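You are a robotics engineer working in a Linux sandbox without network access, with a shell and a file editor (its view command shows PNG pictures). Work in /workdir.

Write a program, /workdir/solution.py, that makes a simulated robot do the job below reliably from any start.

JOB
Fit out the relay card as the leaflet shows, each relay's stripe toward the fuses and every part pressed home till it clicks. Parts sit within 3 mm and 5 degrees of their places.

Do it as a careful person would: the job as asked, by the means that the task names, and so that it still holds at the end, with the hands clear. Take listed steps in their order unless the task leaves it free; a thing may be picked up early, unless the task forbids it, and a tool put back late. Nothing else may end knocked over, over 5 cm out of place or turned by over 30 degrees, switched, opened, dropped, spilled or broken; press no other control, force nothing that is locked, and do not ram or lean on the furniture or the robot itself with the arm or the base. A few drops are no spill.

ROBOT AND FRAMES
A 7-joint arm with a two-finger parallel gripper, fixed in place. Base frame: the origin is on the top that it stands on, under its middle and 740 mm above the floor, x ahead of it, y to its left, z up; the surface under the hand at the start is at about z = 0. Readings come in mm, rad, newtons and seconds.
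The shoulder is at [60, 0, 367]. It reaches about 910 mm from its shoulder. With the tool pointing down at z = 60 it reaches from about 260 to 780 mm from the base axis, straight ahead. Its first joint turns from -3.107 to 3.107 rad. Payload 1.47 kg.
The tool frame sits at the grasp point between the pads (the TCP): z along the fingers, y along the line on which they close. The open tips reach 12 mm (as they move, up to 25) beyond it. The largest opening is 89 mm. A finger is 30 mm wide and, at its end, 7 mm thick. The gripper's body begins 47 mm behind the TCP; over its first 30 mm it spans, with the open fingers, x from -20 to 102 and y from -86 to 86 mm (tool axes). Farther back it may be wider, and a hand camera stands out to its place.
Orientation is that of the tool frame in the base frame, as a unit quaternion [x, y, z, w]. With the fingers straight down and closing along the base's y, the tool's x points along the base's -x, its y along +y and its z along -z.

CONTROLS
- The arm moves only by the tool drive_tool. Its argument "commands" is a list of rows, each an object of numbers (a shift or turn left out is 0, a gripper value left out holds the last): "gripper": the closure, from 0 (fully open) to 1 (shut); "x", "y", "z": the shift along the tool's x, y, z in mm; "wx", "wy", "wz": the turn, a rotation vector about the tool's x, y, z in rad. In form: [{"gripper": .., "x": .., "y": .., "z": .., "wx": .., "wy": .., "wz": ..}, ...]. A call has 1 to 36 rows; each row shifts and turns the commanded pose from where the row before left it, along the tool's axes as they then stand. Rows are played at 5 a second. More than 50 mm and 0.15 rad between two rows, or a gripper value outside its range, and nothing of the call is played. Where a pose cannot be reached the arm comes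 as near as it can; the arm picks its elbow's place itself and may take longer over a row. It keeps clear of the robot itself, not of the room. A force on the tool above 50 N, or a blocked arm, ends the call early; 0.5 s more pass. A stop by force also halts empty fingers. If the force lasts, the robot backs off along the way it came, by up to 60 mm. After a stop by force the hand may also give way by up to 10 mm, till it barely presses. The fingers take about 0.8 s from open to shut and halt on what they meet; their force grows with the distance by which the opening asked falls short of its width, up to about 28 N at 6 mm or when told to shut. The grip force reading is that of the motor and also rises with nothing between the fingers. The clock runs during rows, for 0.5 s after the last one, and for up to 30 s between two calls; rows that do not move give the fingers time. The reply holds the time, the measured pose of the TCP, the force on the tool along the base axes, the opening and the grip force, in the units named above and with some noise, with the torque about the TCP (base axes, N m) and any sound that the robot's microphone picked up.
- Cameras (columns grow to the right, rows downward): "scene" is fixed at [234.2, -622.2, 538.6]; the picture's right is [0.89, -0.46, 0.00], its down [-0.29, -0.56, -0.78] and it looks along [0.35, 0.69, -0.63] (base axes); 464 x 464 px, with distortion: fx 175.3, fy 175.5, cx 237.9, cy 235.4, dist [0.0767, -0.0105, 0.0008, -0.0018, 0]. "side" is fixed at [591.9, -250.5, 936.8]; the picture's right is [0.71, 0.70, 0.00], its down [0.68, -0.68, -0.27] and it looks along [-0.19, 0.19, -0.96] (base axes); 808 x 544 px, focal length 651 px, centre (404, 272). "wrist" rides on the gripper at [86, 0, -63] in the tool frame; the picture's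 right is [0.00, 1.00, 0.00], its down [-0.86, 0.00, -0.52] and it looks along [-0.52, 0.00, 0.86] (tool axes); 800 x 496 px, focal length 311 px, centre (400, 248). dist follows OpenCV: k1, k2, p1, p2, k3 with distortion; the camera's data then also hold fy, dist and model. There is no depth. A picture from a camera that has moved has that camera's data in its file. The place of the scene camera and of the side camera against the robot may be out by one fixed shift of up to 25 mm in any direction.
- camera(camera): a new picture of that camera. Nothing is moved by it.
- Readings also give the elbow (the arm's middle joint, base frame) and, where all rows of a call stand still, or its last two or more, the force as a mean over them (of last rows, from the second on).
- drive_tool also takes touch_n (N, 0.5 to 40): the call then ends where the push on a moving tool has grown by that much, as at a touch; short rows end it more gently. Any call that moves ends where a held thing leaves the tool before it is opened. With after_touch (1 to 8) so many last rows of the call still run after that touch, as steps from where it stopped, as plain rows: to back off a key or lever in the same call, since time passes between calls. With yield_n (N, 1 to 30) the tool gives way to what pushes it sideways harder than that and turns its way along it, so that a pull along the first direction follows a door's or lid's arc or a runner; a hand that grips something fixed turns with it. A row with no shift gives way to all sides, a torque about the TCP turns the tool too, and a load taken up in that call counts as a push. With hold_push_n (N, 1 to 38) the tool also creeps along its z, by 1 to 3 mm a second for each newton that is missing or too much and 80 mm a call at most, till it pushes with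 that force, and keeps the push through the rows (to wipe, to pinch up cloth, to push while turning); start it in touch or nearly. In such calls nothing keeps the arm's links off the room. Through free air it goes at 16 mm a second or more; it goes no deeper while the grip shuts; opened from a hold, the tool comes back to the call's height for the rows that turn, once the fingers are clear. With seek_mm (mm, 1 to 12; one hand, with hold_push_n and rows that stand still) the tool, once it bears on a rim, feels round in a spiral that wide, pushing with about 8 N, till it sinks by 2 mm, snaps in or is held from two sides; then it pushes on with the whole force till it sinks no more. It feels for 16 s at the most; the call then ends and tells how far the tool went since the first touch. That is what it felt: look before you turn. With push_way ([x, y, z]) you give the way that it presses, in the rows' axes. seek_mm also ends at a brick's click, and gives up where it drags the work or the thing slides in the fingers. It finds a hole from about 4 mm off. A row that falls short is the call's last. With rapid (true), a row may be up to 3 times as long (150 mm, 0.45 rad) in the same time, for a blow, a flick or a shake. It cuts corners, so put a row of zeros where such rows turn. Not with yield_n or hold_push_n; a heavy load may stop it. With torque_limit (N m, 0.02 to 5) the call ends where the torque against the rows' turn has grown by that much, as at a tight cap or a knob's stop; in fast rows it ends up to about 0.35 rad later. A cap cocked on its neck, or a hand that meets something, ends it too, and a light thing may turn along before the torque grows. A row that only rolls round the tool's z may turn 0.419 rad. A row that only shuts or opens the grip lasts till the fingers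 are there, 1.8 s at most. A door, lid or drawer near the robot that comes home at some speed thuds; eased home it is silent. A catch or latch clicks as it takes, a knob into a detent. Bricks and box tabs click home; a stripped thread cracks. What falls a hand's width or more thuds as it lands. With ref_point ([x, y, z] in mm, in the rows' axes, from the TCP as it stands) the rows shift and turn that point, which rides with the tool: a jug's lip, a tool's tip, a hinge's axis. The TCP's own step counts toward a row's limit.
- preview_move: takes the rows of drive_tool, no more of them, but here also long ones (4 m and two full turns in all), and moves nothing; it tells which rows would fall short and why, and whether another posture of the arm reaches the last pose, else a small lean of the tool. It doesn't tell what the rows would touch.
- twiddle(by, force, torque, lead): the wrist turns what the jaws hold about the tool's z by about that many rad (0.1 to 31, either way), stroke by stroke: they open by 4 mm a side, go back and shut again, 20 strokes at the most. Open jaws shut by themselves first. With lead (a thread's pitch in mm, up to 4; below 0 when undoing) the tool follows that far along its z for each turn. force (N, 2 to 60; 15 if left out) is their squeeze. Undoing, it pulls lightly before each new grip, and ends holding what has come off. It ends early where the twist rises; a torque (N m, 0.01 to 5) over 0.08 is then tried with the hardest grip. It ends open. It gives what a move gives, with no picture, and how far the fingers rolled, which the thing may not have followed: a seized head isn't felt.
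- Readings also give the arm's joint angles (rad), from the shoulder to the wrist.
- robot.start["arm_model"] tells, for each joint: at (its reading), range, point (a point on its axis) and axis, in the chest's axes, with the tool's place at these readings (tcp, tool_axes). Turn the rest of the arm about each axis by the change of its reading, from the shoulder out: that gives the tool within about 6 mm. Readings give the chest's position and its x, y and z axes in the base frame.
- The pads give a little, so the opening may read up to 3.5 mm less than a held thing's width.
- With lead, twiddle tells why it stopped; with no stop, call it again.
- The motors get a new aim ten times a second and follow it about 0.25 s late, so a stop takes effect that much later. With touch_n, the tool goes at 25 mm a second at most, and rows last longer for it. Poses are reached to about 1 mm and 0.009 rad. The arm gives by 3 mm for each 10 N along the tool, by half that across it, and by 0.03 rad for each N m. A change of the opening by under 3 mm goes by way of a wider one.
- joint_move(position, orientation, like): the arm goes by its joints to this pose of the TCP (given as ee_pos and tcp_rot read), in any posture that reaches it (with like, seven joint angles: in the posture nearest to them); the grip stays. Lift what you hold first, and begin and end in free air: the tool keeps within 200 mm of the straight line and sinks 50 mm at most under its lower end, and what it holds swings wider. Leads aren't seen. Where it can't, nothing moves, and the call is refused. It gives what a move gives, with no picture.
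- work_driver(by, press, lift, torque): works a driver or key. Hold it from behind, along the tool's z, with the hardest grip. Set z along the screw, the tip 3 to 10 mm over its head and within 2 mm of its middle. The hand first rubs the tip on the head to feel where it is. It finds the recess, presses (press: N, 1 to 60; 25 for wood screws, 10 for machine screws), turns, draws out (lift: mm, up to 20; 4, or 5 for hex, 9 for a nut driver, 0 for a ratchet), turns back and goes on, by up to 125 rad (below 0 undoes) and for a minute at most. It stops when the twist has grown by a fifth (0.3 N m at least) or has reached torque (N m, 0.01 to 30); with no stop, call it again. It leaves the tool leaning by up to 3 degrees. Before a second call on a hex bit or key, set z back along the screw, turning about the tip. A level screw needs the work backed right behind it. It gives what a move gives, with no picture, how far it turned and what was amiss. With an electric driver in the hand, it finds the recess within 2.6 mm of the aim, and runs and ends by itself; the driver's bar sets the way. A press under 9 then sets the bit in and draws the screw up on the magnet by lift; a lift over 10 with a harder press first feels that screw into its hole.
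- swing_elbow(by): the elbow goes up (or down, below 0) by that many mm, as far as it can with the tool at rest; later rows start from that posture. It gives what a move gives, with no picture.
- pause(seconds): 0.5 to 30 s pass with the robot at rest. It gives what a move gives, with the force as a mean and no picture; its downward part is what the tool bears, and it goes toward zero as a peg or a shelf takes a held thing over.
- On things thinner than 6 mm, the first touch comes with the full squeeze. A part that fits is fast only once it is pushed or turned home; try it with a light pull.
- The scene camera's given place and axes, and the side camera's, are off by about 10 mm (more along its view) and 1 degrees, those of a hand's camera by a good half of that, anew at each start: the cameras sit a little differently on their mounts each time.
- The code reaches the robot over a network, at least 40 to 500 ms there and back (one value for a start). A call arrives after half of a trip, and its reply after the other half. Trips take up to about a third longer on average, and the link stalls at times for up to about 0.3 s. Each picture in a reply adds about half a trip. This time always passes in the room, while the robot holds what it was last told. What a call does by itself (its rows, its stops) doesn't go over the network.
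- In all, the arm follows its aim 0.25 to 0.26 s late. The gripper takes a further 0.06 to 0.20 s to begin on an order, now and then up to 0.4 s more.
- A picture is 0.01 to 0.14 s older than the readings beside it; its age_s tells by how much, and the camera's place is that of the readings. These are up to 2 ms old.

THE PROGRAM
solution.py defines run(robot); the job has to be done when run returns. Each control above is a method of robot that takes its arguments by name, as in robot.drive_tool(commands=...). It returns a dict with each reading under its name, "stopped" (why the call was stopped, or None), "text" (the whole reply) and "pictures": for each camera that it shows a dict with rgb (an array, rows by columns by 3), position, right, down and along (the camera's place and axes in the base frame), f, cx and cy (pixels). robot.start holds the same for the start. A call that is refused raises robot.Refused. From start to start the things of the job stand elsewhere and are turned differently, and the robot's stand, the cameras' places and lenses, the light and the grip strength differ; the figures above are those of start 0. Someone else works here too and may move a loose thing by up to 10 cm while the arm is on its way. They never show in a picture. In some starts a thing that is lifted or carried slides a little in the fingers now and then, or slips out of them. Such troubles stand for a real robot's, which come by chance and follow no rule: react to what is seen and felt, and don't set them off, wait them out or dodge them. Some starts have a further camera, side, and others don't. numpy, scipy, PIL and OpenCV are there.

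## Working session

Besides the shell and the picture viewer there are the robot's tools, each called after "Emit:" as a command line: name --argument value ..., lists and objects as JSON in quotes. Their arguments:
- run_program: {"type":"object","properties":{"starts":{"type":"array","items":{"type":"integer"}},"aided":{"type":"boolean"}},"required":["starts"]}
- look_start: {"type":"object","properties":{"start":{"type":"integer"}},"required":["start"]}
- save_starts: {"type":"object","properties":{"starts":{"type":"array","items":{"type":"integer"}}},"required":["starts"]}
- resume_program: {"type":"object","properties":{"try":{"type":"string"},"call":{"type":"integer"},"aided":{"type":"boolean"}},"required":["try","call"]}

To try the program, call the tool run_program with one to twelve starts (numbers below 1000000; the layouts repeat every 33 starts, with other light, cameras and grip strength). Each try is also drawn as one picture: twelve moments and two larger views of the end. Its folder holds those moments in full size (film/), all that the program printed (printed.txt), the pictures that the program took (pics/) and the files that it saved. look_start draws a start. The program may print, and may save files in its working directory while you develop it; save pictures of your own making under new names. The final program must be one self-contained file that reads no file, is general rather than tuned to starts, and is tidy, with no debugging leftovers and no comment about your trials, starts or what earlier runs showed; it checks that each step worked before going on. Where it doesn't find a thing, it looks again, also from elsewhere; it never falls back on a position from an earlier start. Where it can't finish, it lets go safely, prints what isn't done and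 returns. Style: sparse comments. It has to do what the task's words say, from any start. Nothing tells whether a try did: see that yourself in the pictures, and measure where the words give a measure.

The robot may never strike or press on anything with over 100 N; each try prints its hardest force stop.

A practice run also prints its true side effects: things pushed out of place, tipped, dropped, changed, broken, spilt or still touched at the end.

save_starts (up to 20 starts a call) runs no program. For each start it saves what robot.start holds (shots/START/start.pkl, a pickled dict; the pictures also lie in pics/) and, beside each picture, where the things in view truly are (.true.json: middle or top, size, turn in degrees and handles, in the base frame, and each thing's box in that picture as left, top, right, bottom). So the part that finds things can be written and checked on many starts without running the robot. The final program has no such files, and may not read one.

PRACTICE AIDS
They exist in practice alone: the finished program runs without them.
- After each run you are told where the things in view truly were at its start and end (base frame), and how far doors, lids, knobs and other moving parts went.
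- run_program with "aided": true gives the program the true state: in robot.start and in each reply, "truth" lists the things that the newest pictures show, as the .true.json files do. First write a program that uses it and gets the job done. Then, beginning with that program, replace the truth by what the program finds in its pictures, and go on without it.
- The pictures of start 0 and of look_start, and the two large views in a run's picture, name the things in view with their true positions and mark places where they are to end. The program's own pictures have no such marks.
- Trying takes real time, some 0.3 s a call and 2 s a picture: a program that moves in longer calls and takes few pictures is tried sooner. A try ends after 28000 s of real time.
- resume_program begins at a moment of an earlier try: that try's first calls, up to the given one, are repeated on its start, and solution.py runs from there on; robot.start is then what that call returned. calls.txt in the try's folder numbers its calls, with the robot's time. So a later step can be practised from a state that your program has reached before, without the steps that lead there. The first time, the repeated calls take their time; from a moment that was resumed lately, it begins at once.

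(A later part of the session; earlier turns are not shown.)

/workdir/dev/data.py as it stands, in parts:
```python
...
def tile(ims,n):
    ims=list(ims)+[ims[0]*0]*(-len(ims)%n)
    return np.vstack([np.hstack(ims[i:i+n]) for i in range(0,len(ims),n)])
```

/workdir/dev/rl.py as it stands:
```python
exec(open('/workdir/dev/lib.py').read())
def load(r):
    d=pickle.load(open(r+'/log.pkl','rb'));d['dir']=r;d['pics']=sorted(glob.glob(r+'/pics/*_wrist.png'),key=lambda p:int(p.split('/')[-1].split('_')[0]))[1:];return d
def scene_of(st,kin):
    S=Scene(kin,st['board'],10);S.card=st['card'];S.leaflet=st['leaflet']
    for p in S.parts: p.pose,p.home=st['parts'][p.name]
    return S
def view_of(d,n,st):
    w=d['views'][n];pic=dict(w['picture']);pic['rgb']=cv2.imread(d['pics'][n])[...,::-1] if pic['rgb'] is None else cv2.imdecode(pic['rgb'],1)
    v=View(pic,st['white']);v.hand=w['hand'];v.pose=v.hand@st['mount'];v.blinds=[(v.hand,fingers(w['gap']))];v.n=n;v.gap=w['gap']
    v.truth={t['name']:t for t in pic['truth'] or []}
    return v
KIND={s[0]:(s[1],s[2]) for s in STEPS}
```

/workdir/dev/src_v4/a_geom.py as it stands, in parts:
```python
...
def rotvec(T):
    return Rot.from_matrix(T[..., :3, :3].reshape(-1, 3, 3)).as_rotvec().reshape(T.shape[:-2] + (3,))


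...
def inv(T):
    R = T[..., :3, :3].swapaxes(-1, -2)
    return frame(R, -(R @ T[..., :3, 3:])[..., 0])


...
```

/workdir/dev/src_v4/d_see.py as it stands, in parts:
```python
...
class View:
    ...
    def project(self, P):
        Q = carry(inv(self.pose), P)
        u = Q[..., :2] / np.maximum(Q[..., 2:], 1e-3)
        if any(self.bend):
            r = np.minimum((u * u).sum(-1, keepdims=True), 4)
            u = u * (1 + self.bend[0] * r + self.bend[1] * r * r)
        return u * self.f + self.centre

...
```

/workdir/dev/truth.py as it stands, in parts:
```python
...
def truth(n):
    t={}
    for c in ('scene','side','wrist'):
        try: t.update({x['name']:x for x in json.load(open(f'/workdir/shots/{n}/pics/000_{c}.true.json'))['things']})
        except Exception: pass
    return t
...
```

Emit:
run_program --starts '[163,164,136,139,180,165,174,185,191,167]' --aided true

```text
start 163: the program ran to its end; ended at 1521 s after 738 calls; force stops 0; side effects: none; picture: runs/020_start163/film.png
truly, at the start (base frame, mm): orange relay middle [225.0, 373.0, 27.0], turned -111.0 degrees; blue relay middle [416.0, 331.0, 27.0], turned 169.0 degrees; white relay middle [277.0, 378.0, 27.0], turned 175.0 degrees; red fuse middle [597.0, 148.0, 14.0], turned -7.0 degrees; yellow fuse middle [681.0, 264.0, 14.0], turned 114.0 degrees; green fuse middle [451.0, 127.0, 14.0], turned 88.0 degrees; short terminal block middle [749.0, 199.0, 12.0], turned -77.0 degrees; long terminal block middle [690.0, 332.0, 22.0], turned -51.0 degrees; relay card middle [380.0, 225.0, 25.0], turned 0.0 degrees; relay kit board middle [380.0, 260.0, 12.0], turned 0.0 degrees
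truly, at the end (base frame, mm): orange relay middle [315.0, 256.0, 49.0], turned 0.0 degrees; blue relay middle [380.0, 256.0, 49.0], turned 0.0 degrees; white relay middle [445.0, 256.0, 49.0], turned 0.0 degrees; red fuse middle [298.0, 196.0, 46.0], turned 180.0 degrees; yellow fuse middle [334.0, 196.0, 46.0], turned 180.0 degrees; green fuse middle [370.0, 196.0, 46.0], turned 180.0 degrees; short terminal block middle [414.0, 196.0, 42.0], turned 0.0 degrees; long terminal block middle [458.0, 196.0, 42.0], turned -180.0 degrees; relay card middle [380.0, 225.0, 25.0], turned 0.0 degrees; relay kit board middle [380.0, 260.0, 12.0], turned 0.0 degrees; relay card leaflet middle [361.0, 522.0, 133.0], turned 3.0 degrees
white relay: let fall for practice
red fuse: let fall for practice
red fuse: the grip missed it
short terminal block: let fall for practice
All parts are fitted.
calls 737 views 131 real 2149 cpu 335 MB 356

start 164: the program ran to its end; ended at 2414 s after 1084 calls; force stops 0; side effects: none; picture: runs/020_start164/film.png
truly, at the start (base frame, mm): orange relay middle [452.0, 397.0, 27.0], turned -134.0 degrees; blue relay middle [331.0, 399.0, 27.0], turned -91.0 degrees; white relay middle [468.0, 175.0, 27.0], turned 60.0 degrees; red fuse middle [623.0, 296.0, 14.0], turned 116.0 degrees; yellow fuse middle [636.0, 357.0, 14.0], turned 112.0 degrees; green fuse middle [565.0, 392.0, 14.0], turned 51.0 degrees; short terminal block middle [696.0, 396.0, 22.0], turned 96.0 degrees; long terminal block middle [337.0, 335.0, 22.0], turned 16.0 degrees; relay card leaflet middle [490.0, 571.0, 133.0], turned -2.0 degrees; relay card middle [480.0, 275.0, 25.0], turned 0.0 degrees; relay kit board middle [480.0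, 310.0, 12.0], turned 0.0 degrees
truly, at the end (base frame, mm): orange relay middle [415.0, 306.0, 49.0], turned 0.0 degrees; blue relay middle [481.0, 306.0, 50.0], turned 0.0 degrees; white relay middle [545.0, 306.0, 49.0], turned 0.0 degrees; red fuse middle [398.0, 246.0, 46.0], turned 180.0 degrees; yellow fuse middle [434.0, 246.0, 46.0], turned 180.0 degrees; green fuse middle [470.0, 246.0, 46.0], turned 180.0 degrees; short terminal block middle [490.0, 265.0, 35.0], turned 2.0 degrees; long terminal block middle [337.0, 335.0, 22.0], turned 16.0 degrees; relay card middle [480.0, 275.0, 25.0], turned 0.0 degrees; relay kit board middle [480.0, 310.0, 12.0], turned 0.0 degrees; relay card leaflet middle [490.0, 571.0, 133.0], turned -2.0 degrees
blue relay: let fall for practice
red fuse: let fall for practice
short terminal block: let fall for practice
short terminal block: there is no way to get at it
short terminal block: there is no way to get at it
short terminal block: there is no way to get at it
short terminal block: there is no way to get at it
short terminal block: there is no way to get at it
short terminal block: there is no way to get at it
short terminal block: there is no way to get at it
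short terminal block: there is no way to get at it
short terminal block: there is no way to get at it
short terminal block: there is no way to get at it
short terminal block: there is no way to get at it
short terminal block: there is no way to get at it
short terminal block: there is no way to get at it
short terminal block: there is no way to get at it
short terminal block: there is no way to get at it
short terminal block: there is no way to get at it
short terminal block: there is no way to get at it
short terminal block: there is no way to get at it
short terminal block: there is no way to get at it
short terminal block: there is no way to get at it
short terminal block: there is no way to get at it
short terminal block: there is no way to get at it
short terminal block: there is no way to get at it
short terminal block: there is no way to get at it
short terminal block: there is no way to get at it
short terminal block: there is no way to get at it
Not fitted: short terminal block, long terminal block
calls 1084 views 248 real 3447 cpu 919 MB 381

start 136: the program ran to its end; ended at 2027 s after 961 calls; force stops 0; side effects: none; picture: runs/020_start136/film.png
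truly, at the start (base frame, mm): orange relay middle [670.0, -234.0, 27.0], turned -144.0 degrees; blue relay middle [713.0, -498.0, 14.0], turned 173.0 degrees; white relay middle [502.0, -422.0, 27.0], turned 30.0 degrees; red fuse middle [545.0, -365.0, 14.0], turned -101.0 degrees; yellow fuse middle [318.0, -385.0, 14.0], turned 151.0 degrees; green fuse middle [169.0, -151.0, 7.0], turned -79.0 degrees; short terminal block middle [343.0, -425.0, 22.0], turned 115.0 degrees; long terminal block middle [610.0, -286.0, 22.0], turned -11.0 degrees; relay card middle [470.0, -275.0, 25.0], turned -180.0 degrees; relay kit board middle [470.0, -310.0, 12.0], turned -180.0 degrees; relay card leaflet middle [462.0, -576.0, 133.0], turned 180.0 degrees
truly, at the end (base frame, mm): orange relay middle [535.0, -306.0, 49.0], turned -180.0 degrees; blue relay middle [470.0, -306.0, 49.0], turned -180.0 degrees; white relay middle [406.0, -306.0, 49.0], turned -180.0 degrees; red fuse middle [552.0, -246.0, 46.0], turned -180.0 degrees; yellow fuse middle [516.0, -246.0, 46.0], turned 0.0 degrees; green fuse middle [456.0, -272.0, 32.0], turned -91.0 degrees; short terminal block middle [401.0, -421.0, 22.0], turned 118.0 degrees; long terminal block middle [610.0, -286.0, 22.0], turned -11.0 degrees; relay card middle [470.0, -275.0, 25.0], turned -180.0 degrees; relay kit board middle [470.0, -310.0, 12.0], turned -180.0 degrees; relay card leaflet middle [462.0, -576.0, 133.0], turned 180.0 degrees
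white relay: let fall for practice
green fuse: let fall for practice
green fuse: the grip missed it
green fuse: there is no way to get at it
green fuse: there is no way to get at it
green fuse: there is no way to get at it
green fuse: there is no way to get at it
green fuse: there is no way to get at it
green fuse: there is no way to get at it
green fuse: there is no way to get at it
green fuse: there is no way to get at it
green fuse: there is no way to get at it
green fuse: there is no way to get at it
green fuse: there is no way to get at it
green fuse: there is no way to get at it
green fuse: there is no way to get at it
green fuse: there is no way to get at it
green fuse: there is no way to get at it
green fuse: there is no way to get at it
green fuse: there is no way to get at it
green fuse: there is no way to get at it
green fuse: there is no way to get at it
green fuse: there is no way to get at it
green fuse: there is no way to get at it
green fuse: there is no way to get at it
green fuse: there is no way to get at it
green fuse: there is no way to get at it
Not fitted: green fuse, short terminal block, long terminal block
calls 961 views 221 real 3022 cpu 791 MB 297

start 139: the program ran to its end; ended at 1616 s after 731 calls; force stops 0; side effects: none; picture: runs/020_start139/film.png
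truly, at the start (base frame, mm): orange relay middle [329.0, 416.0, 27.0], turned 36.0 degrees; blue relay middle [93.0, 370.0, 18.0], turned 50.0 degrees; white relay middle [459.0, 447.0, 27.0], turned 116.0 degrees; red fuse middle [746.0, 193.0, 14.0], turned -132.0 degrees; yellow fuse middle [621.0, 184.0, 14.0], turned 65.0 degrees; green fuse middle [825.0, 315.0, 5.0], turned -51.0 degrees; short terminal block middle [623.0, 344.0, 22.0], turned 103.0 degrees; long terminal block middle [633.0, 296.0, 22.0], turned -63.0 degrees; relay card middle [480.0, 275.0, 25.0], turned 0.0 degrees; relay kit board middle [480.0, 310.0, 12.0], turned 0.0 degrees
truly, at the end (base frame, mm): orange relay middle [415.0, 306.0, 49.0], turned 0.0 degrees; blue relay middle [480.0, 306.0, 49.0], turned 0.0 degrees; white relay middle [545.0, 306.0, 50.0], turned 0.0 degrees; red fuse middle [398.0, 246.0, 46.0], turned 0.0 degrees; yellow fuse middle [434.0, 246.0, 46.0], turned 180.0 degrees; green fuse middle [470.0, 246.0, 46.0], turned 0.0 degrees; short terminal block middle [514.0, 246.0, 42.0], turned 0.0 degrees; long terminal block middle [558.0, 246.0, 42.0], turned 180.0 degrees; relay card middle [480.0, 275.0, 25.0], turned 0.0 degrees; relay kit board middle [480.0, 310.0, 12.0], turned 0.0 degrees; relay card leaflet middle [480.0, 575.0, 133.0], turned 0.0 degrees
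orange relay: it has slipped out of the fingers
blue relay: it has slipped out of the fingers
white relay: it has slipped out of the fingers
white relay: let fall for practice
white relay: it has slipped out of the fingers
red fuse: let fall for practice
short terminal block: let fall for practice
All parts are fitted.
calls 731 views 135 real 2131 cpu 321 MB 341

start 180: the program ran to its end; ended at 1406 s after 765 calls; force stops 0; side effects: none; picture: runs/020_start180/film.png
truly, at the start (base frame, mm): orange relay middle [258.0, 93.0, 27.0], turned 52.0 degrees; blue relay middle [537.0, 7.0, 27.0], turned 148.0 degrees; white relay middle [338.0, 178.0, 27.0], turned 180.0 degrees; red fuse middle [489.0, -27.0, 14.0], turned 172.0 degrees; yellow fuse middle [533.0, -318.0, 14.0], turned 45.0 degrees; green fuse middle [433.0, 28.0, 14.0], turned 169.0 degrees; short terminal block middle [467.0, -321.0, 12.0], turned 154.0 degrees; long terminal block middle [672.0, -269.0, 22.0], turned -44.0 degrees; relay card middle [463.0, -145.0, 25.0], turned -45.0 degrees; relay kit board middle [488.0, -120.0, 12.0], turned -45.0 degrees
truly, at the end (base frame, mm): orange relay middle [439.0, -77.0, 49.0], turned -45.0 degrees; blue relay middle [486.0, -124.0, 50.0], turned -45.0 degrees; white relay middle [531.0, -169.0, 49.0], turned -45.0 degrees; red fuse middle [385.0, -108.0, 46.0], turned 135.0 degrees; yellow fuse middle [410.0, -133.0, 46.0], turned -45.0 degrees; green fuse middle [436.0, -158.0, 46.0], turned 135.0 degrees; short terminal block middle [467.0, -189.0, 42.0], turned -45.0 degrees; long terminal block middle [498.0, -221.0, 42.0], turned -45.0 degrees; relay card middle [464.0, -145.0, 25.0], turned -45.0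 degrees; relay kit board middle [488.0, -120.0, 12.0], turned -45.0 degrees; relay card leaflet middle [675.0, 70.0, 133.0], turned -45.0 degrees
blue relay: let fall for practice
red fuse: it has slipped out of the fingers
green fuse: let fall for practice
short terminal block: let fall for practice
All parts are fitted.
calls 761 views 145 real 2037 cpu 322 MB 349

start 165: the program ran to its end; ended at 1660 s after 884 calls; force stops 0; side effects: none; picture: runs/020_start165/film.png
truly, at the start (base frame, mm): orange relay middle [484.0, 74.0, 27.0], turned -175.0 degrees; blue relay middle [439.0, 111.0, 27.0], turned 144.0 degrees; white relay middle [270.0, 50.0, 27.0], turned -31.0 degrees; red fuse middle [573.0, -3.0, 14.0], turned -162.0 degrees; yellow fuse middle [652.0, -62.0, 14.0], turned -25.0 degrees; green fuse middle [555.0, -291.0, 14.0], turned 10.0 degrees; short terminal block middle [680.0, -220.0, 22.0], turned -175.0 degrees; long terminal block middle [515.0, -239.0, 22.0], turned -173.0 degrees; relay card middle [428.0, -39.0, 25.0], turned -45.0 degrees; relay kit board middle [453.0, -14.0, 12.0], turned -45.0 degrees; relay card leaflet middle [640.0, 173.0, 133.0], turned -45.0 degrees
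truly, at the end (base frame, mm): orange relay middle [404.0, 29.0, 49.0], turned -45.0 degrees; blue relay middle [450.0, -17.0, 49.0], turned -45.0 degrees; white relay middle [496.0, -63.0, 49.0], turned -45.0 degrees; red fuse middle [350.0, -1.0, 46.0], turned 135.0 degrees; yellow fuse middle [375.0, -27.0, 46.0], turned 135.0 degrees; green fuse middle [401.0, -52.0, 46.0], turned -45.0 degrees; short terminal block middle [432.0, -83.0, 42.0], turned -45.0 degrees; long terminal block middle [463.0, -114.0, 42.0], turned -45.0 degrees; relay card middle [428.0, -39.0, 25.0], turned -45.0 degrees; relay kit board middle [453.0, -14.0, 12.0], turned -45.0 degrees; relay card leaflet middle [640.0, 173.0, 133.0], turned -45.0 degrees
white relay: let fall for practice
white relay: it has slipped out of the fingers
white relay: it has slipped out of the fingers
red fuse: let fall for practice
green fuse: it has slipped out of the fingers
short terminal block: it has slipped out of the fingers
short terminal block: let fall for practice
All parts are fitted.
calls 883 views 167 real 2324 cpu 401 MB 352

start 174: the program ran to its end; ended at 1739 s after 990 calls; force stops 0; side effects: none; picture: runs/020_start174/film.png
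truly, at the start (base frame, mm): orange relay middle [256.0, -279.0, 27.0], turned -151.0 degrees; blue relay middle [177.0, -259.0, 27.0], turned 52.0 degrees; white relay middle [231.0, -79.0, 18.0], turned 114.0 degrees; red fuse middle [112.0, -706.0, 11.0], turned 9.0 degrees; yellow fuse middle [386.0, -717.0, 14.0], turned 88.0 degrees; green fuse middle [101.0, -603.0, 7.0], turned 172.0 degrees; short terminal block middle [265.0, -598.0, 22.0], turned -55.0 degrees; long terminal block middle [269.0, -671.0, 22.0], turned -141.0 degrees; relay card middle [225.0, -430.0, 25.0], turned -90.0 degrees; relay kit board middle [260.0, -430.0, 12.0], turned -90.0 degrees
truly, at the end (base frame, mm): orange relay middle [257.0, -366.0, 49.0], turned -90.0 degrees; blue relay middle [256.0, -431.0, 49.0], turned -90.0 degrees; white relay middle [257.0, -497.0, 50.0], turned -90.0 degrees; red fuse middle [197.0, -349.0, 46.0], turned 90.0 degrees; yellow fuse middle [196.0, -385.0, 46.0], turned 90.0 degrees; green fuse middle [197.0, -421.0, 46.0], turned -90.0 degrees; short terminal block middle [196.0, -465.0, 42.0], turned 90.0 degrees; long terminal block middle [196.0, -509.0, 42.0], turned 90.0 degrees; relay card middle [225.0, -431.0, 25.0], turned -90.0 degrees; relay kit board middle [260.0, -431.0, 12.0], turned -90.0 degrees; relay card leaflet middle [521.0, -440.0, 133.0], turned -89.0 degrees
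white relay: let fall for practice
red fuse: let fall for practice
long terminal block: let fall for practice
All parts are fitted.
calls 989 views 203 real 2528 cpu 372 MB 347

start 185: the program ran to its end; ended at 1504 s after 739 calls; force stops 0; side effects: none; picture: runs/020_start185/film.png
truly, at the start (base frame, mm): orange relay middle [346.0, 141.0, 27.0], turned -150.0 degrees; blue relay middle [457.0, 51.0, 27.0], turned -19.0 degrees; white relay middle [284.0, 27.0, 27.0], turned 62.0 degrees; red fuse middle [612.0, -82.0, 14.0], turned 13.0 degrees; yellow fuse middle [530.0, -13.0, 14.0], turned 43.0 degrees; green fuse middle [715.0, -193.0, 14.0], turned 107.0 degrees; short terminal block middle [571.0, -175.0, 22.0], turned 152.0 degrees; long terminal block middle [669.0, -121.0, 22.0], turned -111.0 degrees; relay card middle [428.0, -110.0, 25.0], turned -45.0 degrees; relay kit board middle [453.0, -85.0, 12.0], turned -45.0 degrees; relay card leaflet middle [701.0, 45.0, 133.0], turned -45.0 degrees
truly, at the end (base frame, mm): orange relay middle [404.0, -42.0, 49.0], turned -45.0 degrees; blue relay middle [450.0, -88.0, 49.0], turned -45.0 degrees; white relay middle [496.0, -134.0, 49.0], turned -45.0 degrees; red fuse middle [350.0, -72.0, 46.0], turned -45.0 degrees; yellow fuse middle [375.0, -97.0, 46.0], turned 135.0 degrees; green fuse middle [401.0, -123.0, 46.0], turned 135.0 degrees; short terminal block middle [432.0, -155.0, 42.0], turned 135.0 degrees; long terminal block middle [463.0, -185.0, 42.0], turned 135.0 degrees; relay card middle [428.0, -110.0, 25.0], turned -45.0 degrees; relay kit board middle [453.0, -85.0, 12.0], turned -45.0 degrees; relay card leaflet middle [701.0, 45.0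, 133.0], turned -45.0 degrees
white relay: let fall for practice
red fuse: let fall for practice
yellow fuse: it has slid too far in the fingers
short terminal block: let fall for practice
All parts are fitted.
calls 736 views 125 real 1997 cpu 270 MB 278

start 191: the program ran to its end; ended at 1530 s after 691 calls; force stops 0; side effects: none; picture: runs/020_start191/film.png
truly, at the start (base frame, mm): orange relay middle [322.0, 194.0, 27.0], turned 149.0 degrees; blue relay middle [171.0, 290.0, 27.0], turned -53.0 degrees; white relay middle [249.0, 381.0, 27.0], turned -126.0 degrees; red fuse middle [591.0, 125.0, 14.0], turned 111.0 degrees; yellow fuse middle [619.0, 395.0, 14.0], turned -65.0 degrees; green fuse middle [691.0, 362.0, 14.0], turned -86.0 degrees; short terminal block middle [786.0, 198.0, 22.0], turned 152.0 degrees; long terminal block middle [524.0, 372.0, 22.0], turned 39.0 degrees; relay card middle [480.0, 225.0, 25.0], turned 0.0 degrees; relay kit board middle [480.0, 260.0, 12.0], turned 0.0 degrees; relay card leaflet middle [481.0, 525.0, 133.0], turned 1.0 degrees
truly, at the end (base frame, mm): orange relay middle [415.0, 256.0, 49.0], turned 0.0 degrees; blue relay middle [481.0, 256.0, 49.0], turned 0.0 degrees; white relay middle [545.0, 256.0, 49.0], turned 0.0 degrees; red fuse middle [398.0, 196.0, 46.0], turned 0.0 degrees; yellow fuse middle [434.0, 196.0, 46.0], turned -180.0 degrees; green fuse middle [470.0, 196.0, 46.0], turned -180.0 degrees; short terminal block middle [514.0, 196.0, 42.0], turned 0.0 degrees; long terminal block middle [558.0, 196.0, 42.0], turned 0.0 degrees; relay card middle [480.0, 225.0, 25.0], turned 0.0 degrees; relay kit board middle [480.0, 260.0, 12.0], turned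 0.0 degrees; relay card leaflet middle [481.0, 525.0, 133.0], turned 1.0 degrees
blue relay: let fall for practice
white relay: it is no longer where it was
green fuse: it has slipped out of the fingers
green fuse: let fall for practice
green fuse: it has slipped out of the fingers
short terminal block: let fall for practice
All parts are fitted.
calls 690 views 130 real 1962 cpu 268 MB 278

start 167: the program ran to its end; ended at 1271 s after 708 calls; force stops 0; side effects: none; picture: runs/020_start167/film.png
truly, at the start (base frame, mm): orange relay middle [342.0, 91.0, 27.0], turned -99.0 degrees; blue relay middle [294.0, 30.0, 27.0], turned 96.0 degrees; white relay middle [188.0, 214.0, 18.0], turned -76.0 degrees; red fuse middle [594.0, -6.0, 14.0], turned 59.0 degrees; yellow fuse middle [574.0, -353.0, 9.0], turned 34.0 degrees; green fuse middle [565.0, -47.0, 14.0], turned -128.0 degrees; short terminal block middle [716.0, -81.0, 22.0], turned 90.0 degrees; long terminal block middle [691.0, -291.0, 22.0], turned -14.0 degrees; relay card leaflet middle [675.0, 138.0, 133.0], turned -45.0 degrees; relay kit board middle [488.0, -49.0, 12.0], turned -45.0 degrees; relay card middle [463.0, -74.0, 25.0], turned -45.0 degrees
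truly, at the end (base frame, mm): orange relay middle [439.0, -7.0, 49.0], turned -45.0 degrees; blue relay middle [485.0, -52.0, 49.0], turned -45.0 degrees; white relay middle [531.0, -98.0, 49.0], turned -45.0 degrees; red fuse middle [385.0, -37.0, 46.0], turned 135.0 degrees; yellow fuse middle [411.0, -62.0, 46.0], turned 135.0 degrees; green fuse middle [436.0, -88.0, 46.0], turned -45.0 degrees; short terminal block middle [467.0, -119.0, 42.0], turned 135.0 degrees; long terminal block middle [498.0, -150.0, 42.0], turned 135.0 degrees; relay card middle [463.0, -74.0, 25.0], turned -45.0 degrees; relay kit board middle [488.0, -50.0, 12.0], turned -45.0 degrees; relay card leaflet middle [675.0, 138.0, 133.0], turned -45.0 degrees
blue relay: let fall for practice
green fuse: let fall for practice
short terminal block: let fall for practice
All parts are fitted.
calls 706 views 124 real 1832 cpu 269 MB 350
```

```bash
cd /workdir/dev; cat > t_stuck.py <<'E'
exec(open('rl.py').read())
ims=[]
for r,name in ('../runs/020_start164','short terminal block'),('../runs/020_start136','green fuse'):
    d=load(r)
    recs=[x for x in d['log'] if x['f']=='shove'];rec=recs[0];st=rec['state']
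    T=st['parts'][name][0];L=inv(st['card'])@T;print(name,np.round(L,2))
    i=d['log'].index(rec) if 0 else [k for k,x in enumerate(d['log']) if x is rec][0]
    ns=[a[1] for a in [x for x in d['log'][:i] if x['f']=='search'][-1]['args'][3]]
    for n in ns:
        v=view_of(d,n,st);uv=v.project(T[:3,3][None])[0].astype(int)
        im=cv2.getRectSubPix(cv2.imread(d['pics'][n]),(240,200),(float(uv[0]),float(uv[1])));ims.append(cv2.resize(im,None,fx=2,fy=2,interpolation=cv2.INTER_CUBIC))
        print(v.truth.get(name))
cv2.imwrite('a.jpg',tile(ims,3))
import collections
c=collections.Counter()
for r in sorted(glob.glob('../runs/0[12][890]_*')):
    try: d=load(r)
    except Exception: continue
    if 'views' not in d: continue
    for t in d['views'][-1]['picture']['truth'] or []:
        if t['name'] in KIND and t['centre'][2]>40: c[t['tilt'],t['centre'][2],tuple(t['foot_top_z'])]+=1
print(c)
E
python3 t_stuck.py; grep -n -A40 'INJECT green' ../runs/020_start136/trace.txt | grep -v 'snap V' | cut -c1-180; grep -c shove ../runs/020_*/trace.txt
```

```text
short terminal block [[ -0.1   -0.99  -0.   215.75]
 [  0.99  -0.1   -0.05 120.64]
 [  0.05  -0.01   1.    26.61]
 [  0.     0.     0.     1.  ]]
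{'name': 'short terminal block', 'centre': [696.0, 396.0, 22.0], 'size': [15.0, 24.0, 26.0], 'yaw': 96.0, 'tilt': 0, 'foot_top_z': [9.0, 35.0]}
{'name': 'short terminal block', 'centre': [696.0, 396.0, 22.0], 'size': [15.0, 24.0, 26.0], 'yaw': 96.0, 'tilt': 0, 'foot_top_z': [9.0, 35.0]}
{'name': 'short terminal block', 'centre': [696.0, 396.0, 22.0], 'size': [15.0, 24.0, 26.0], 'yaw': 96.0, 'tilt': 0, 'foot_top_z': [9.0, 35.0]}
green fuse [[ 0.01 -0.95  0.3  15.27]
 [ 0.01  0.3   0.95 -1.73]
 [-1.   -0.01  0.01 31.83]
 [ 0.    0.    0.    1.  ]]
{'name': 'green fuse', 'centre': [457.0, -268.0, 32.0], 'size': [9.0, 29.0, 33.0], 'yaw': -104.0, 'tilt': 90, 'foot_top_z': [27.0, 36.0]}
{'name': 'green fuse', 'centre': [457.0, -268.0, 32.0], 'size': [9.0, 29.0, 33.0], 'yaw': -104.0, 'tilt': 90, 'foot_top_z': [27.0, 36.0]}
{'name': 'green fuse', 'centre': [457.0, -268.0, 32.0], 'size': [9.0, 29.0, 33.0], 'yaw': -104.0, 'tilt': 90, 'foot_top_z': [27.0, 36.0]}
Counter({(0, 46.0, (29.0, 62.0)): 87, (0, 49.0, (31.0, 67.0)): 36, (0, 42.0, (29.0, 55.0)): 31, (1, 49.0, (31.0, 67.0)): 25, (1, 49.0, (31.0, 68.0)): 22, (1, 42.0, (29.0, 55.0)): 18, (2, 50.0, (31.0, 68.0)): 3, (1, 46.0, (29.0, 62.0)): 2, (2, 42.0, (29.0, 55.0)): 2, (2, 49.0, (31.0, 68.0)): 2, (2, 42.0, (29.0, 56.0)): 2, (5, 43.0, (29.0, 57.0)): 1, (1, 42.0, (29.0, 56.0)): 1, (3, 42.0, (29.0, 56.0)): 1, (0, 50.0, (32.0, 68.0)): 1, (3, 50.0, (31.0, 69.0)): 1})
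505:   INJECT green fuse
506-   !! insert Trouble('let fall for practice')
507-  !! attempt Trouble('let fall for practice')
508- attempt  green fuse
509-  locate  green fuse
513-    agreement 0.61
514-   follow_card  [V94 V95 V96] green fuse -> True 0s
515-   search  green [ 483.2 -233.    42. ] [V94 V95 V96] .. -> [T[ 462.2 -233.7   38.8] r[ -55.2 -169.3   -2.1] 0.22 0.09] 3s
516-   hunt  [V94 V95 V96] .. 0.62 2
517-    search  green [ 395.2 -253.    28. ] [V94 V96 V95] .. 5 -> [T[ 390.  -245.9   23.9] r[-108.8  -12.   135.7] -0.07 0.00] 1s
518-    search  green [ 459.2 -269.    40. ] [V94 V95 V96] .. 5 -> [T[ 459.8 -266.5   36.4] r[130.1  42.8 -84.8] 1.02 0.46] 1s
519-    search  green [ 551.2 -281.    28. ] [V95 V94 V96] .. 5 -> [T[ 544.2 -279.5   28.2] r[-77.5  54.5  56.6] -0.02 0.00] 1s
520-    search  green [ 383.2 -229.    28. ] [V94 V96 V95] .. 5 -> [T[ 393.9 -245.3   25.4] r[-112.9   -3.2  138.1] 0.14 0.00] 1s
521-    search  green [ 423.2 -257.    52. ] [V94 V96 V95] .. 5 -> [T[ 413.7 -248.5   49. ] r[-87.5 -12.1 153.6] 0.49 0.42] 1s
525-    agreement 0.57
526-   follow_card  [V97 V98 V99] green fuse -> True 0s
527-   search  green [ 459.8 -266.5   36.4] [V97 V98 V99] .. -> [T[ 460.  -266.6   36.1] r[130.5  43.2 -81.5] 1.22 0.66] 1s
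528-   hunt  [V97 V98 V99] .. 0.62 2
529-  plan  green fuse True -> None 1s
530-  plan  green fuse False -> None 1s
531-  plan  green fuse False -> Plan c20.6 w30 g44 tilt106 at[-22.   -1.3  28.7] way[ 0. -0.  1.] 6s
532-  pick  green fuse Plan c20.6 w30 g44 tilt106 at[-22.   -1.3  28.7] way[ 0. -0.  1.]
534-    likeness 1.15
535-   confirm  green fuse -> True 2s
536-   #556 drive n6 4 [ 472.8 -255.3   95.4] F [-0.4 -0.5 -0.1] g 44.0 0.0  
537-   #557 drive n7 4 [ 471.6 -253.3   69.9] F [ 0.3 -0.5 -0.2] g 44.0 0.1  
538-   #558 drive n3 4 [ 471.2 -254.2   68.8] F [ 0.4  0.2 -0.7] g 44.0 0.1  
539-   #559 drive n5  [ 471.2 -254.2   68.9] F [ 0.2 -0.8  0.2] g 0.0 20.2  
540-   #560 drive n5  [ 471.2 -254.2   68.8] F [ 0.7 -0.6  0. ] g 43.5 0.1  
541-   !! pick Trouble('the grip missed it')
542-  !! attempt Trouble('the grip missed it')
543- attempt  green fuse
544-  locate  green fuse
../runs/020_start136/trace.txt:49
../runs/020_start139/trace.txt:0
../runs/020_start163/trace.txt:0
../runs/020_start164/trace.txt:53
../runs/020_start165/trace.txt:0
../runs/020_start167/trace.txt:0
../runs/020_start174/trace.txt:0
../runs/020_start180/trace.txt:0
../runs/020_start185/trace.txt:0
../runs/020_start191/trace.txt:0
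```

View /workdir/dev/a.jpg

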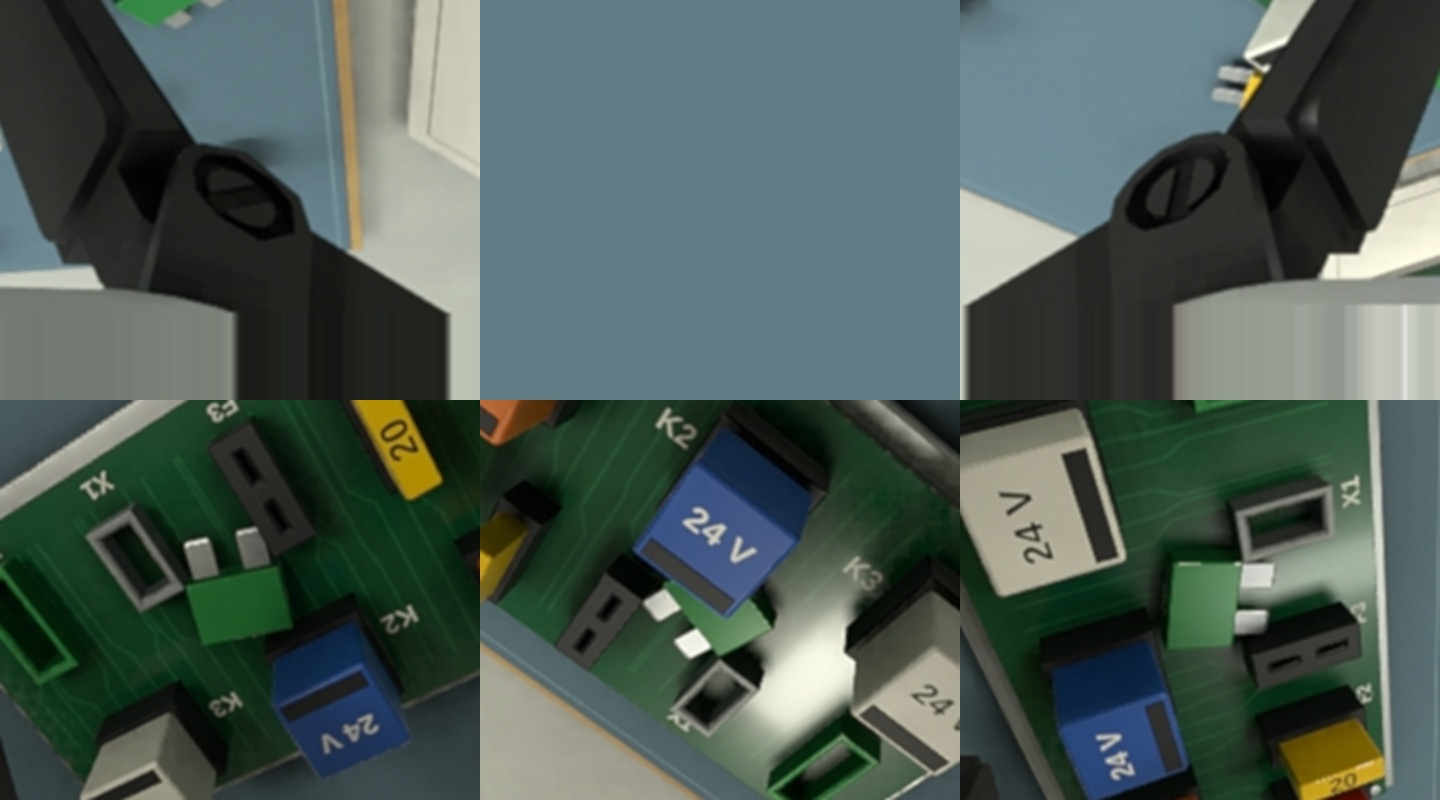

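```bash
cd /workdir/dev; cat > t_tilt.py <<'E'
exec(open('rl.py').read())
import sys
for r in sorted(sum([glob.glob('../runs/%s_*'%p) for p in sys.argv[1:]],[])):
    try: d=load(r)
    except Exception: continue
    if 'views' not in d: continue
    for name in KIND:
        h=[(n,t['tilt'],t['centre'][2]) for n,w in enumerate(d['views']) for t in w['picture']['truth'] or [] if t['name']==name and abs(t['centre'][2]-(49 if 'relay' in name else 46 if 'fuse' in name else 42))<2.1 and t['tilt']<20]
        if h and h[-1][1]>=2:
            ch=[h[0]]+[b for a,b in zip(h,h[1:]) if a[1:]!=b[1:]]
            est=[np.degrees(rotvec(inv(x['state']['card'])@x['state']['parts'][name][0]@KIND[name][0].turns))[:,:].round(1).tolist() for x in d['log'] if x['f']=='misfit' and x['args'][1]==('part',name)]
            print(r[8:],name,ch,[min(e,key=lambda v:abs(v[2])) for e in est])
E
python3 t_tilt.py 016 018 019 020
```

```text
016_start115 short terminal block [(72, 4, 43.0), (79, 3, 43.0)] [[-1.6, 0.8, 0.4]]
018_start146 short terminal block [(75, 5, 43.0)] [[-3.7, 1.4, -0.1]]
018_start162 long terminal block [(177, 3, 42.0)] [[0.3, -3.2, -0.1]]
019_start152 long terminal block [(75, 2, 42.0)] [[0.5, 1.2, 0.8]]
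019_start159 orange relay [(20, 2, 50.0)] [[2.9, 0.9, 0.4]]
019_start159 short terminal block [(70, 2, 42.0)] [[-0.9, -0.9, -0.2]]
020_start163 white relay [(45, 2, 49.0)] [[2.5, -0.1, 0.2]]
020_start164 blue relay [(36, 2, 50.0)] [[0.4, 1.7, -0.3], [-0.3, 2.1, -0.4], [-0.2, 1.4, -0.4]]
020_start165 short terminal block [(155, 3, 42.0), (160, 2, 42.0)] [[0.7, 1.7, 0.2]]
020_start174 white relay [(57, 7, 51.0), (75, 6, 51.0), (93, 5, 51.0), (114, 4, 50.0), (126, 3, 50.0)] [[-4.4, 4.8, 0.9], [-3.8, 2.3, 0.2], [-6.7, 3.7, -0.0], [-6.5, 4.3, 0.3], [-4.7, 4.0, 0.9], [-4.3, 3.7, 0.2], [-4.0, 3.6, 1.4], [-4.5, 2.7, 1.1], [-3.6, 2.7, 0.1], [-3.5, 2.6, 0.9], [-1.5, 2.3, 0.5], [-1.1, 1.3, 0.3]]
020_start180 blue relay [(51, 3, 50.0), (134, 2, 50.0)] [[-1.2, 2.0, 0.4]]
020_start185 short terminal block [(114, 2, 42.0)] [[1.0, 0.5, -0.3]]
020_start191 orange relay [(18, 2, 49.0)] [[1.0, 0.2, -0.3]]
```

```bash
cd /workdir/runs; grep -n -B14 -A14 'snap V75 ' 018_start146/trace.txt | cut -c1-190; echo ......; grep -n -B16 -A75 'snap V57 ' 020_start174/trace.txt | grep -v 'snap V\|agreement\|follow_card\|search  [^w]' | cut -c1-190
```

```text
377-    agreement 0.62
378-   follow_card  [V73] -> True 0s
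379-   snap V74 call 379
380-   in_hand  grey T[-4.7  0.  23.5] r[-123.4  123.4   -8.1] V74 -> T[-5.6  0.2 24.5] r[-120.7  120.6  -13.4] 1s
381-    agreement 0.60
382-   follow_card  [V74] -> True 0s
383-   #380 drive n4 12 [514.3 245.8  81.5] F [ 0.2 -0.3 -0.1] g 15.0 24.1  
384-   #381 drive n11 9 [514.5 246.9  75.8] F [0.  0.3 0.1] g 15.0 23.5 @9: touch 
385-   drive_home  71.34 8.00
386-    #382 drive n13 18.9 [514.7 247.8  70.6] F [-6.6 -1.3 15.9] g 15.0 24.2  snap
387-   =drive_home -> True 7s
388-   let_go  24.00
389-    #383 drive n2  [514.6 247.8  70.6] F [-0.8  0.2  0.6] g 15.0 24.1  
390-    #384 drive n5  [514.8 247.9  70.6] F [ 0.1 -0.6  0. ] g 23.9 0.0  
391:   snap V75 call 386
392-   likeness 0.86
393-  confirm  short terminal block -> True 2s
394- =attempt -> True 113s
395- attempt  long terminal block
396-  locate  long terminal block
397-   snap V76 call 391
398-   snap V77 call 394
399-   snap V78 call 398
400-   search  green [406.1 399.   25.6] [V76 V77 V78] .. -> [T[406.1 399.   26.1] r[ 0.6  0.8 42. ] 0.99 0.42] 1s
401-   hunt  [V76 V77 V78] .. 0.62 2
402-  plan  long terminal block True -> Plan c0.5 w15 g29 tilt0 at[ 0.   0.  23.6] way[0. 0. 1.] 5s
403-  pick  long terminal block Plan c0.5 w15 g29 tilt0 at[ 0.   0.  23.6] way[0. 0. 1.]
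404-    snap V79 call 404
405-    likeness 1.05
......
243-  find_leaflet T[ 225.7 -430.1    0.3] r[ -0.   -0.  -89.9] [V48 V49 V50 V51 V52 V53] -> T[ 423.5 -440.6    0.3] r[-24.2  23.8 -86.7] 8s
244-  hunt  [V48 V49 V50 V51 V52 V53] .. 0.45 1
245- attempt  white relay
246-  locate  white relay
252-   search  white [ 257.4 -497.    57.1] [V54 V55 V56] .. -> [T[ 257.4 -497.2   57.1] r[  0.2   7.7 -89.3] 1.18 0.94] 3s
253-   hunt  [V54 V55 V56] .. 0.62 2
254-  press  white relay
255-   #272 drive n4 8 [ 255.5 -495.3  106.1] F [-0.1 -0.4  0.5] g 0.1 22.5  
256-   #273 drive n25 32 [ 256.1 -495.8   94.8] F [0.3 0.  1.2] g 0.1 23.0 @23: touch 
257-  inspect  [white relay]
263-    misfit  white relay -> 4.33 0s
264-   seated  white relay [V57 V58 V59] -> False 1s
265-  =inspect -> [white relay] 24s
266- =attempt -> False 63s
267- attempt  white relay
268-  locate  white relay
274-   search  white [ 257.6 -496.9   56.4] [V60 V61 V62] .. -> [T[ 257.5 -497.2   56.9] r[ -0.6   7.4 -89.7] 1.18 0.88] 5s
275-   hunt  [V60 V61 V62] .. 0.62 2
276-  press  white relay
277-   #298 drive n4 8 [ 255.3 -494.5  105.1] F [0.2 0.3 0.6] g 0.0 22.3  
278-   #299 drive n25 32 [ 255.9 -495.3   94.6] F [0.  0.6 2.2] g 0.0 22.6 @23: touch 
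279-  inspect  [white relay]
285-    misfit  white relay -> 7.60 0s
286-   seated  white relay [V63 V64 V65] -> False 1s
287-  =inspect -> [white relay] 21s
288- =attempt -> False 62s
289- attempt  white relay
290-  locate  white relay
296-   search  white [ 255.1 -496.4   59.8] [V66 V67 V68] .. -> [T[ 257.5 -497.1   56.6] r[ -0.7   8.3 -89.1] 1.07 0.83] 4s
297-   hunt  [V66 V67 V68] .. 0.62 2
298-  press  white relay
299-   #324 drive n4 8 [ 256.1 -494.9  105.4] F [-1.1  0.5  0.4] g 0.1 22.7  
300-   #325 drive n25 32 [ 256.1 -495.8   94.4] F [-0.7 -0.1  1.4] g 0.1 23.6 @22: touch 
301-  inspect  [white relay]
307-    misfit  white relay -> 6.34 0s
308-   seated  white relay [V69 V70 V71] -> False 0s
309-  =inspect -> [white relay] 27s
310- =attempt -> False 60s
311- attempt  white relay
312-  locate  white relay
318-   search  white [ 256.  -496.8   58.4] [V72 V73 V74] .. -> [T[ 257.5 -497.2   56.5] r[ -0.8   7.8 -89.6] 1.17 0.87] 2s
319-   hunt  [V72 V73 V74] .. 0.62 2
320-  press  white relay
321-   #350 drive n4 8 [ 255.9 -495.9  105.5] F [0.2 0.1 0. ] g 0.0 21.8  
322-   #351 drive n25 32 [ 256.3 -496.9   94.3] F [0.7 0.1 0.8] g 0.0 20.7 @23: touch 
323-  inspect  [white relay]
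329-    misfit  white relay -> 4.68 0s
330-   seated  white relay [V75 V76 V77] -> False 1s
331-  =inspect -> [white relay] 26s
332- =attempt -> False 61s
333- survey 
```

```bash
cd /workdir/runs; sed -n 178,243p 020_start174/trace.txt | grep -v 'snap V\|agreement\|follow_card\|search  [^w]' | cut -c1-190; grep -n -B22 -A3 'snap V51 ' 020_start180/trace.txt | grep -v 'snap V\|agreement\|follow_card\|search  [^w]' | cut -c1-190;  grep -n 'plan  short' 018_start146/trace.txt
```

```text
   in_hand  white T[-3.8  0.  30. ] r[161.4   0.   79.6] V37 -> T[-4.7  0.  32.7] r[165.4   0.2  70.8] 1s
   in_hand  white T[-3.8  0.  30. ] r[161.4   0.   79.6] V38 -> T[-4.4 -0.  32.5] r[165.7   0.2  70. ] 1s
   #188 drive n4 12 [ 255.3 -474.6   93.2] F [ 0.  -0.4 -1.1] g 28.0 28.0  
   #189 drive n13 9 [ 255.5 -475.8   88.7] F [ 0.  -0.2  0. ] g 28.0 27.8 @11: touch 
   in_hand  white T[-3.8  0.  30. ] r[161.4   0.   79.6] V39 -> T[-4.3 -0.  32.5] r[165.8   0.2  69.9] 1s
   #193 drive n4 12 [ 256.  -474.5   93.2] F [-0.7 -0.1 -0.7] g 28.0 27.4  
   #194 drive n13 9 [ 255.3 -475.2   88.6] F [-0.4 -0.4  1.2] g 28.0 28.1 @9: touch 
   in_hand  white T[-3.8  0.  30. ] r[161.4   0.   79.6] V40 -> T[-4.3 -0.  32.5] r[165.7   0.2  70.2] 1s
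   #198 drive n4 12 [ 255.7 -472.8   93.2] F [-0.5 -1.  -0.8] g 28.0 28.2  
   #199 drive n13 9 [ 255.9 -473.9   88.5] F [-0.1  0.   1.7] g 28.0 28.3 @9: touch 
   in_hand  white T[-3.8  0.  30. ] r[161.4   0.   79.6] V41 -> T[-4.3 -0.  32.5] r[165.7   0.2  70.2] 1s
   #203 drive n4 12 [ 255.6 -477.9   92.7] F [ 0.  -0.2  0.8] g 28.0 28.4  
   #204 drive n2 12 [ 255.3 -476.3   93.3] F [ 0.3 -0.2 -0.3] g 28.0 27.8  
   #205 drive n13 9 [ 256.1 -477.7   84.9] F [-0.6 -0.4  1.1] g 28.0 27.9 @13: touch 
   drive_home  80.07 10.00
    #206 drive n12 17.9 [ 256.  -477.6   83.3] F [-1.  -1.2  1.2] g 28.0 27.9 @11: touch 
    #207 drive n14 25.8 [ 255.9 -477.5   80.8] F [-0.1 -0.2  0.6] g 28.0 27.8 @14: touch 
   =drive_home -> True 11s
   let_go  37.00
    #208 drive n5  [ 255.9 -476.5   81. ] F [-0.2  0.7  0.4] g 36.8 0.1  
 =attempt -> False 183s
 attempt  white relay
  locate  white relay
   search  white [ 256.2 -498.2   55.4] [V42 V43 V44] .. -> [T[ 256.  -497.    57.8] r[  2.1   4.4 -89.6] 1.14 0.86] 4s
   hunt  [V42 V43 V44] .. 0.62 2
  press  white relay
   #226 drive n4 8 [ 255.  -495.1  105.2] F [-0.9  0.6 -0.2] g 0.0 22.4  
   #227 drive n25 32 [ 258.3 -496.5   94.6] F [-0.1  0.1  0.3] g 0.0 22.1 @24: touch 
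  inspect  [white relay]
    misfit  white relay -> 5.46 0s
   seated  white relay [V45 V46 V47] -> False 2s
  =inspect -> [white relay] 24s
 =attempt -> False 72s
 survey 
  find_leaflet T[ 225.7 -430.1    0.3] r[ -0.   -0.  -89.9] [V48 V49 V50 V51 V52 V53] -> T[ 423.5 -440.6    0.3] r[-24.2  23.8 -86.7] 8s
209-   #218 drive n7 4 [387.8  86.2  42.6] F [-0.5  0.2 -0.6] g 41.7 0.1  
210-   #219 drive n3 4 [387.   84.8  39.4] F [-0.2 -0.1  0.6] g 41.7 0.1  
211-   #220 drive n5  [386.9  84.8  39.4] F [-0.1 -0.2 -0.2] g 28.4 27.9  
212-   #221 drive n10 10 [385.8  85.2  88.9] F [-0.5  0.2 -0.3] g 28.4 27.5  
213-  insert  blue relay
215-   in_hand  blue T[ 4.2  0.  27.9] r[-166.3   -0.    68.9] V49 -> T[ 2.5 -0.  31.2] r[-169.5    0.1   60.2] 1s
219-   in_hand  blue T[ 4.2  0.  27.9] r[-166.3   -0.    68.9] V50 -> T[ 1.6 -0.1 33.1] r[-168.3    0.2   63.7] 1s
222-   #231 drive n4 12 [ 499.3 -137.9   92.3] F [ 0.4 -0.4 -0.4] g 28.0 27.9  
223-   #232 drive n13 9 [ 499.8 -137.4   84.5] F [-1.3  1.   1.7] g 28.0 28.1 @11: touch 
224-   drive_home  79.94 10.00
225-    #233 drive n12 17.3 [ 499.4 -137.2   80.7] F [-0.6  0.8 -4.9] g 28.0 27.9 @12: touch 
226-    #234 drive n12 31.9 [ 500.2 -137.4   79.6] F [-7.8  1.9 22.3] g 28.0 27.5  snap
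227-   =drive_home -> True 8s
228-   let_go  37.00
229-    #235 drive n2  [ 500.  -137.2   79.8] F [-1.6  1.2 -1.3] g 28.0 27.8  
230-    #236 drive n5  [ 500.5 -137.7   81.1] F [ 0.7 -0.4  0.2] g 37.0 0.0  
232-   likeness 0.92
233-  confirm  blue relay -> True 2s
234- =attempt -> True 90s
364:  plan  short terminal block True -> Plan c1.2 w15 g29 tilt8 at[-4.   0.  22.9] way[-0. -0.  1.] 9s
```

```bash
cd /workdir/runs; grep -n 'n25 32\|n2[0-9] 32\|misfit  white\|HEARD\|snap$' 020_start174/trace.txt | cut -c1-150 | head -40; cd ../dev; python3 - <<'E'
exec(open('rl.py').read())
for r,name in ('020_start174','white relay'),('016_start115','short terminal block'),('018_start146','short terminal block'),('020_start180','blue relay'),('020_start165','short terminal block'):
    d=load('../runs/'+r);last=None;o=[]
    for n,w in enumerate(d['views']):
        for t in w['picture']['truth'] or []:
            if t['name']==name:
                k=(t['tilt'],t['centre'],t['foot_top_z'])
                if k!=last and t['centre'][2]>40: o.append((n,w['call'],)+k)
                last=k
    print(r,o[-6:])
E
```

```text
80:    #70 drive n15 18.9 [ 260.1 -365.    76.1] F [ 2.2  0.1 -0.4] g 28.1 28.0 @14: touch snap
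117:    #110 drive n15 18.9 [ 255.8 -433.3   76.1] F [0.4 0.8 0.5] g 27.9 27.8 @15: touch snap
225:   #227 drive n25 32 [ 258.3 -496.5   94.6] F [-0.1  0.1  0.3] g 0.0 22.1 @24: touch 
232:    misfit  white relay -> 5.46 0s
256:   #273 drive n25 32 [ 256.1 -495.8   94.8] F [0.3 0.  1.2] g 0.1 23.0 @23: touch 
263:    misfit  white relay -> 4.33 0s
278:   #299 drive n25 32 [ 255.9 -495.3   94.6] F [0.  0.6 2.2] g 0.0 22.6 @23: touch 
285:    misfit  white relay -> 7.60 0s
300:   #325 drive n25 32 [ 256.1 -495.8   94.4] F [-0.7 -0.1  1.4] g 0.1 23.6 @22: touch 
307:    misfit  white relay -> 6.34 0s
322:   #351 drive n25 32 [ 256.3 -496.9   94.3] F [0.7 0.1 0.8] g 0.0 20.7 @23: touch 
329:    misfit  white relay -> 4.68 0s
353:   #396 drive n25 32 [ 256.3 -495.3   94. ] F [-1.   0.9  2. ] g 0.0 23.4 @24: touch 
360:    misfit  white relay -> 4.45 0s
375:   #422 drive n25 32 [ 255.8 -496.1   94. ] F [-0.2 -0.9  1. ] g 0.0 19.1 @23: touch 
382:    misfit  white relay -> 4.18 0s
410:   #459 drive n25 32 [ 256.3 -496.6   93.8] F [0.6 0.5 1. ] g 0.1 22.5 @23: touch 
417:    misfit  white relay -> 6.77 0s
432:   #485 drive n25 32 [ 256.4 -496.4   93.4] F [-0.6 -0.1  1.3] g 0.2 22.2 @24: touch 
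439:    misfit  white relay -> 3.50 0s
454:   #511 drive n25 32 [ 255.6 -496.4   93.3] F [ 0.5 -0.1  1.3] g 0.0 20.4 @24: touch 
461:    misfit  white relay -> 3.06 0s
485:   #558 drive n25 32 [ 256.9 -496.7   92.5] F [-0.7  0.8  1.1] g 0.0 19.8 @25: touch 
492:    misfit  white relay -> 2.37 0s
604:    #706 drive n16 25.9 [ 196.8 -322.3   59.9] F [-2.8  0.8 24.5] g 29.0 28.1  snap
670:    #779 drive n15 20.7 [ 196.5 -408.    66.7] F [-1.5  1.6 17. ] g 28.8 27.9  snap
768:   #867 drive n25 32 [ 197.  -422.9   86.6] F [-0.1 -0.4  1. ] g 0.1 21.3 @24: touch snap
812:    #912 drive n15 18.5 [ 195.8 -465.2   71.9] F [-0.4  0.7  1. ] g 14.8 27.6 @15: touch snap
873:    #974 drive n15 19.7 [ 196.2 -513.7   74.8] F [-0.6 -0.1 -0.5] g 34.5 27.6 @15: touch snap
893:   misfit  white relay -> 1.95 0s
020_start174 [(69, 331, 7, [257.0, -497.0, 51.0], [31.0, 71.0]), (75, 357, 6, [257.0, -497.0, 51.0], [31.0, 71.0]), (93, 428, 5, [257.0, -497.0, 51.0], [31.0, 71.0]), (102, 465, 5, [257.0, -497.0, 51.0], [31.0, 70.0]), (114, 517, 4, [257.0, -497.0, 50.0], [31.0, 70.0]), (126, 564, 3, [257.0, -497.0, 50.0], [31.0, 69.0])]
016_start115 [(70, 375, 0, [364.0, 195.0, 118.0], [104.0, 131.0]), (71, 377, 0, [364.0, 195.0, 64.0], [50.0, 77.0]), (72, 383, 4, [364.0, 196.0, 43.0], [29.0, 57.0]), (79, 424, 3, [364.0, 196.0, 43.0], [29.0, 57.0])]
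018_start146 [(73, 377, 2, [515.0, 246.0, 121.0], [108.0, 134.0]), (74, 379, 6, [515.0, 244.0, 65.0], [51.0, 80.0]), (75, 386, 5, [515.0, 247.0, 43.0], [29.0, 57.0])]
020_start180 [(74, 385, 3, [486.0, -123.0, 50.0], [31.0, 68.0]), (81, 423, 3, [486.0, -124.0, 50.0], [31.0, 68.0]), (105, 563, 3, [486.0, -123.0, 50.0], [31.0, 68.0]), (114, 602, 3, [486.0, -124.0, 50.0], [31.0, 68.0]), (128, 681, 3, [486.0, -123.0, 50.0], [31.0, 68.0]), (134, 717, 2, [486.0, -124.0, 50.0], [31.0, 68.0])]
020_start165 [(153, 820, 1, [431.0, -83.0, 122.0], [109.0, 136.0]), (154, 822, 1, [431.0, -85.0, 64.0], [51.0, 78.0]), (155, 829, 3, [432.0, -83.0, 42.0], [29.0, 56.0]), (160, 855, 2, [432.0, -83.0, 42.0], [29.0, 56.0])]
```

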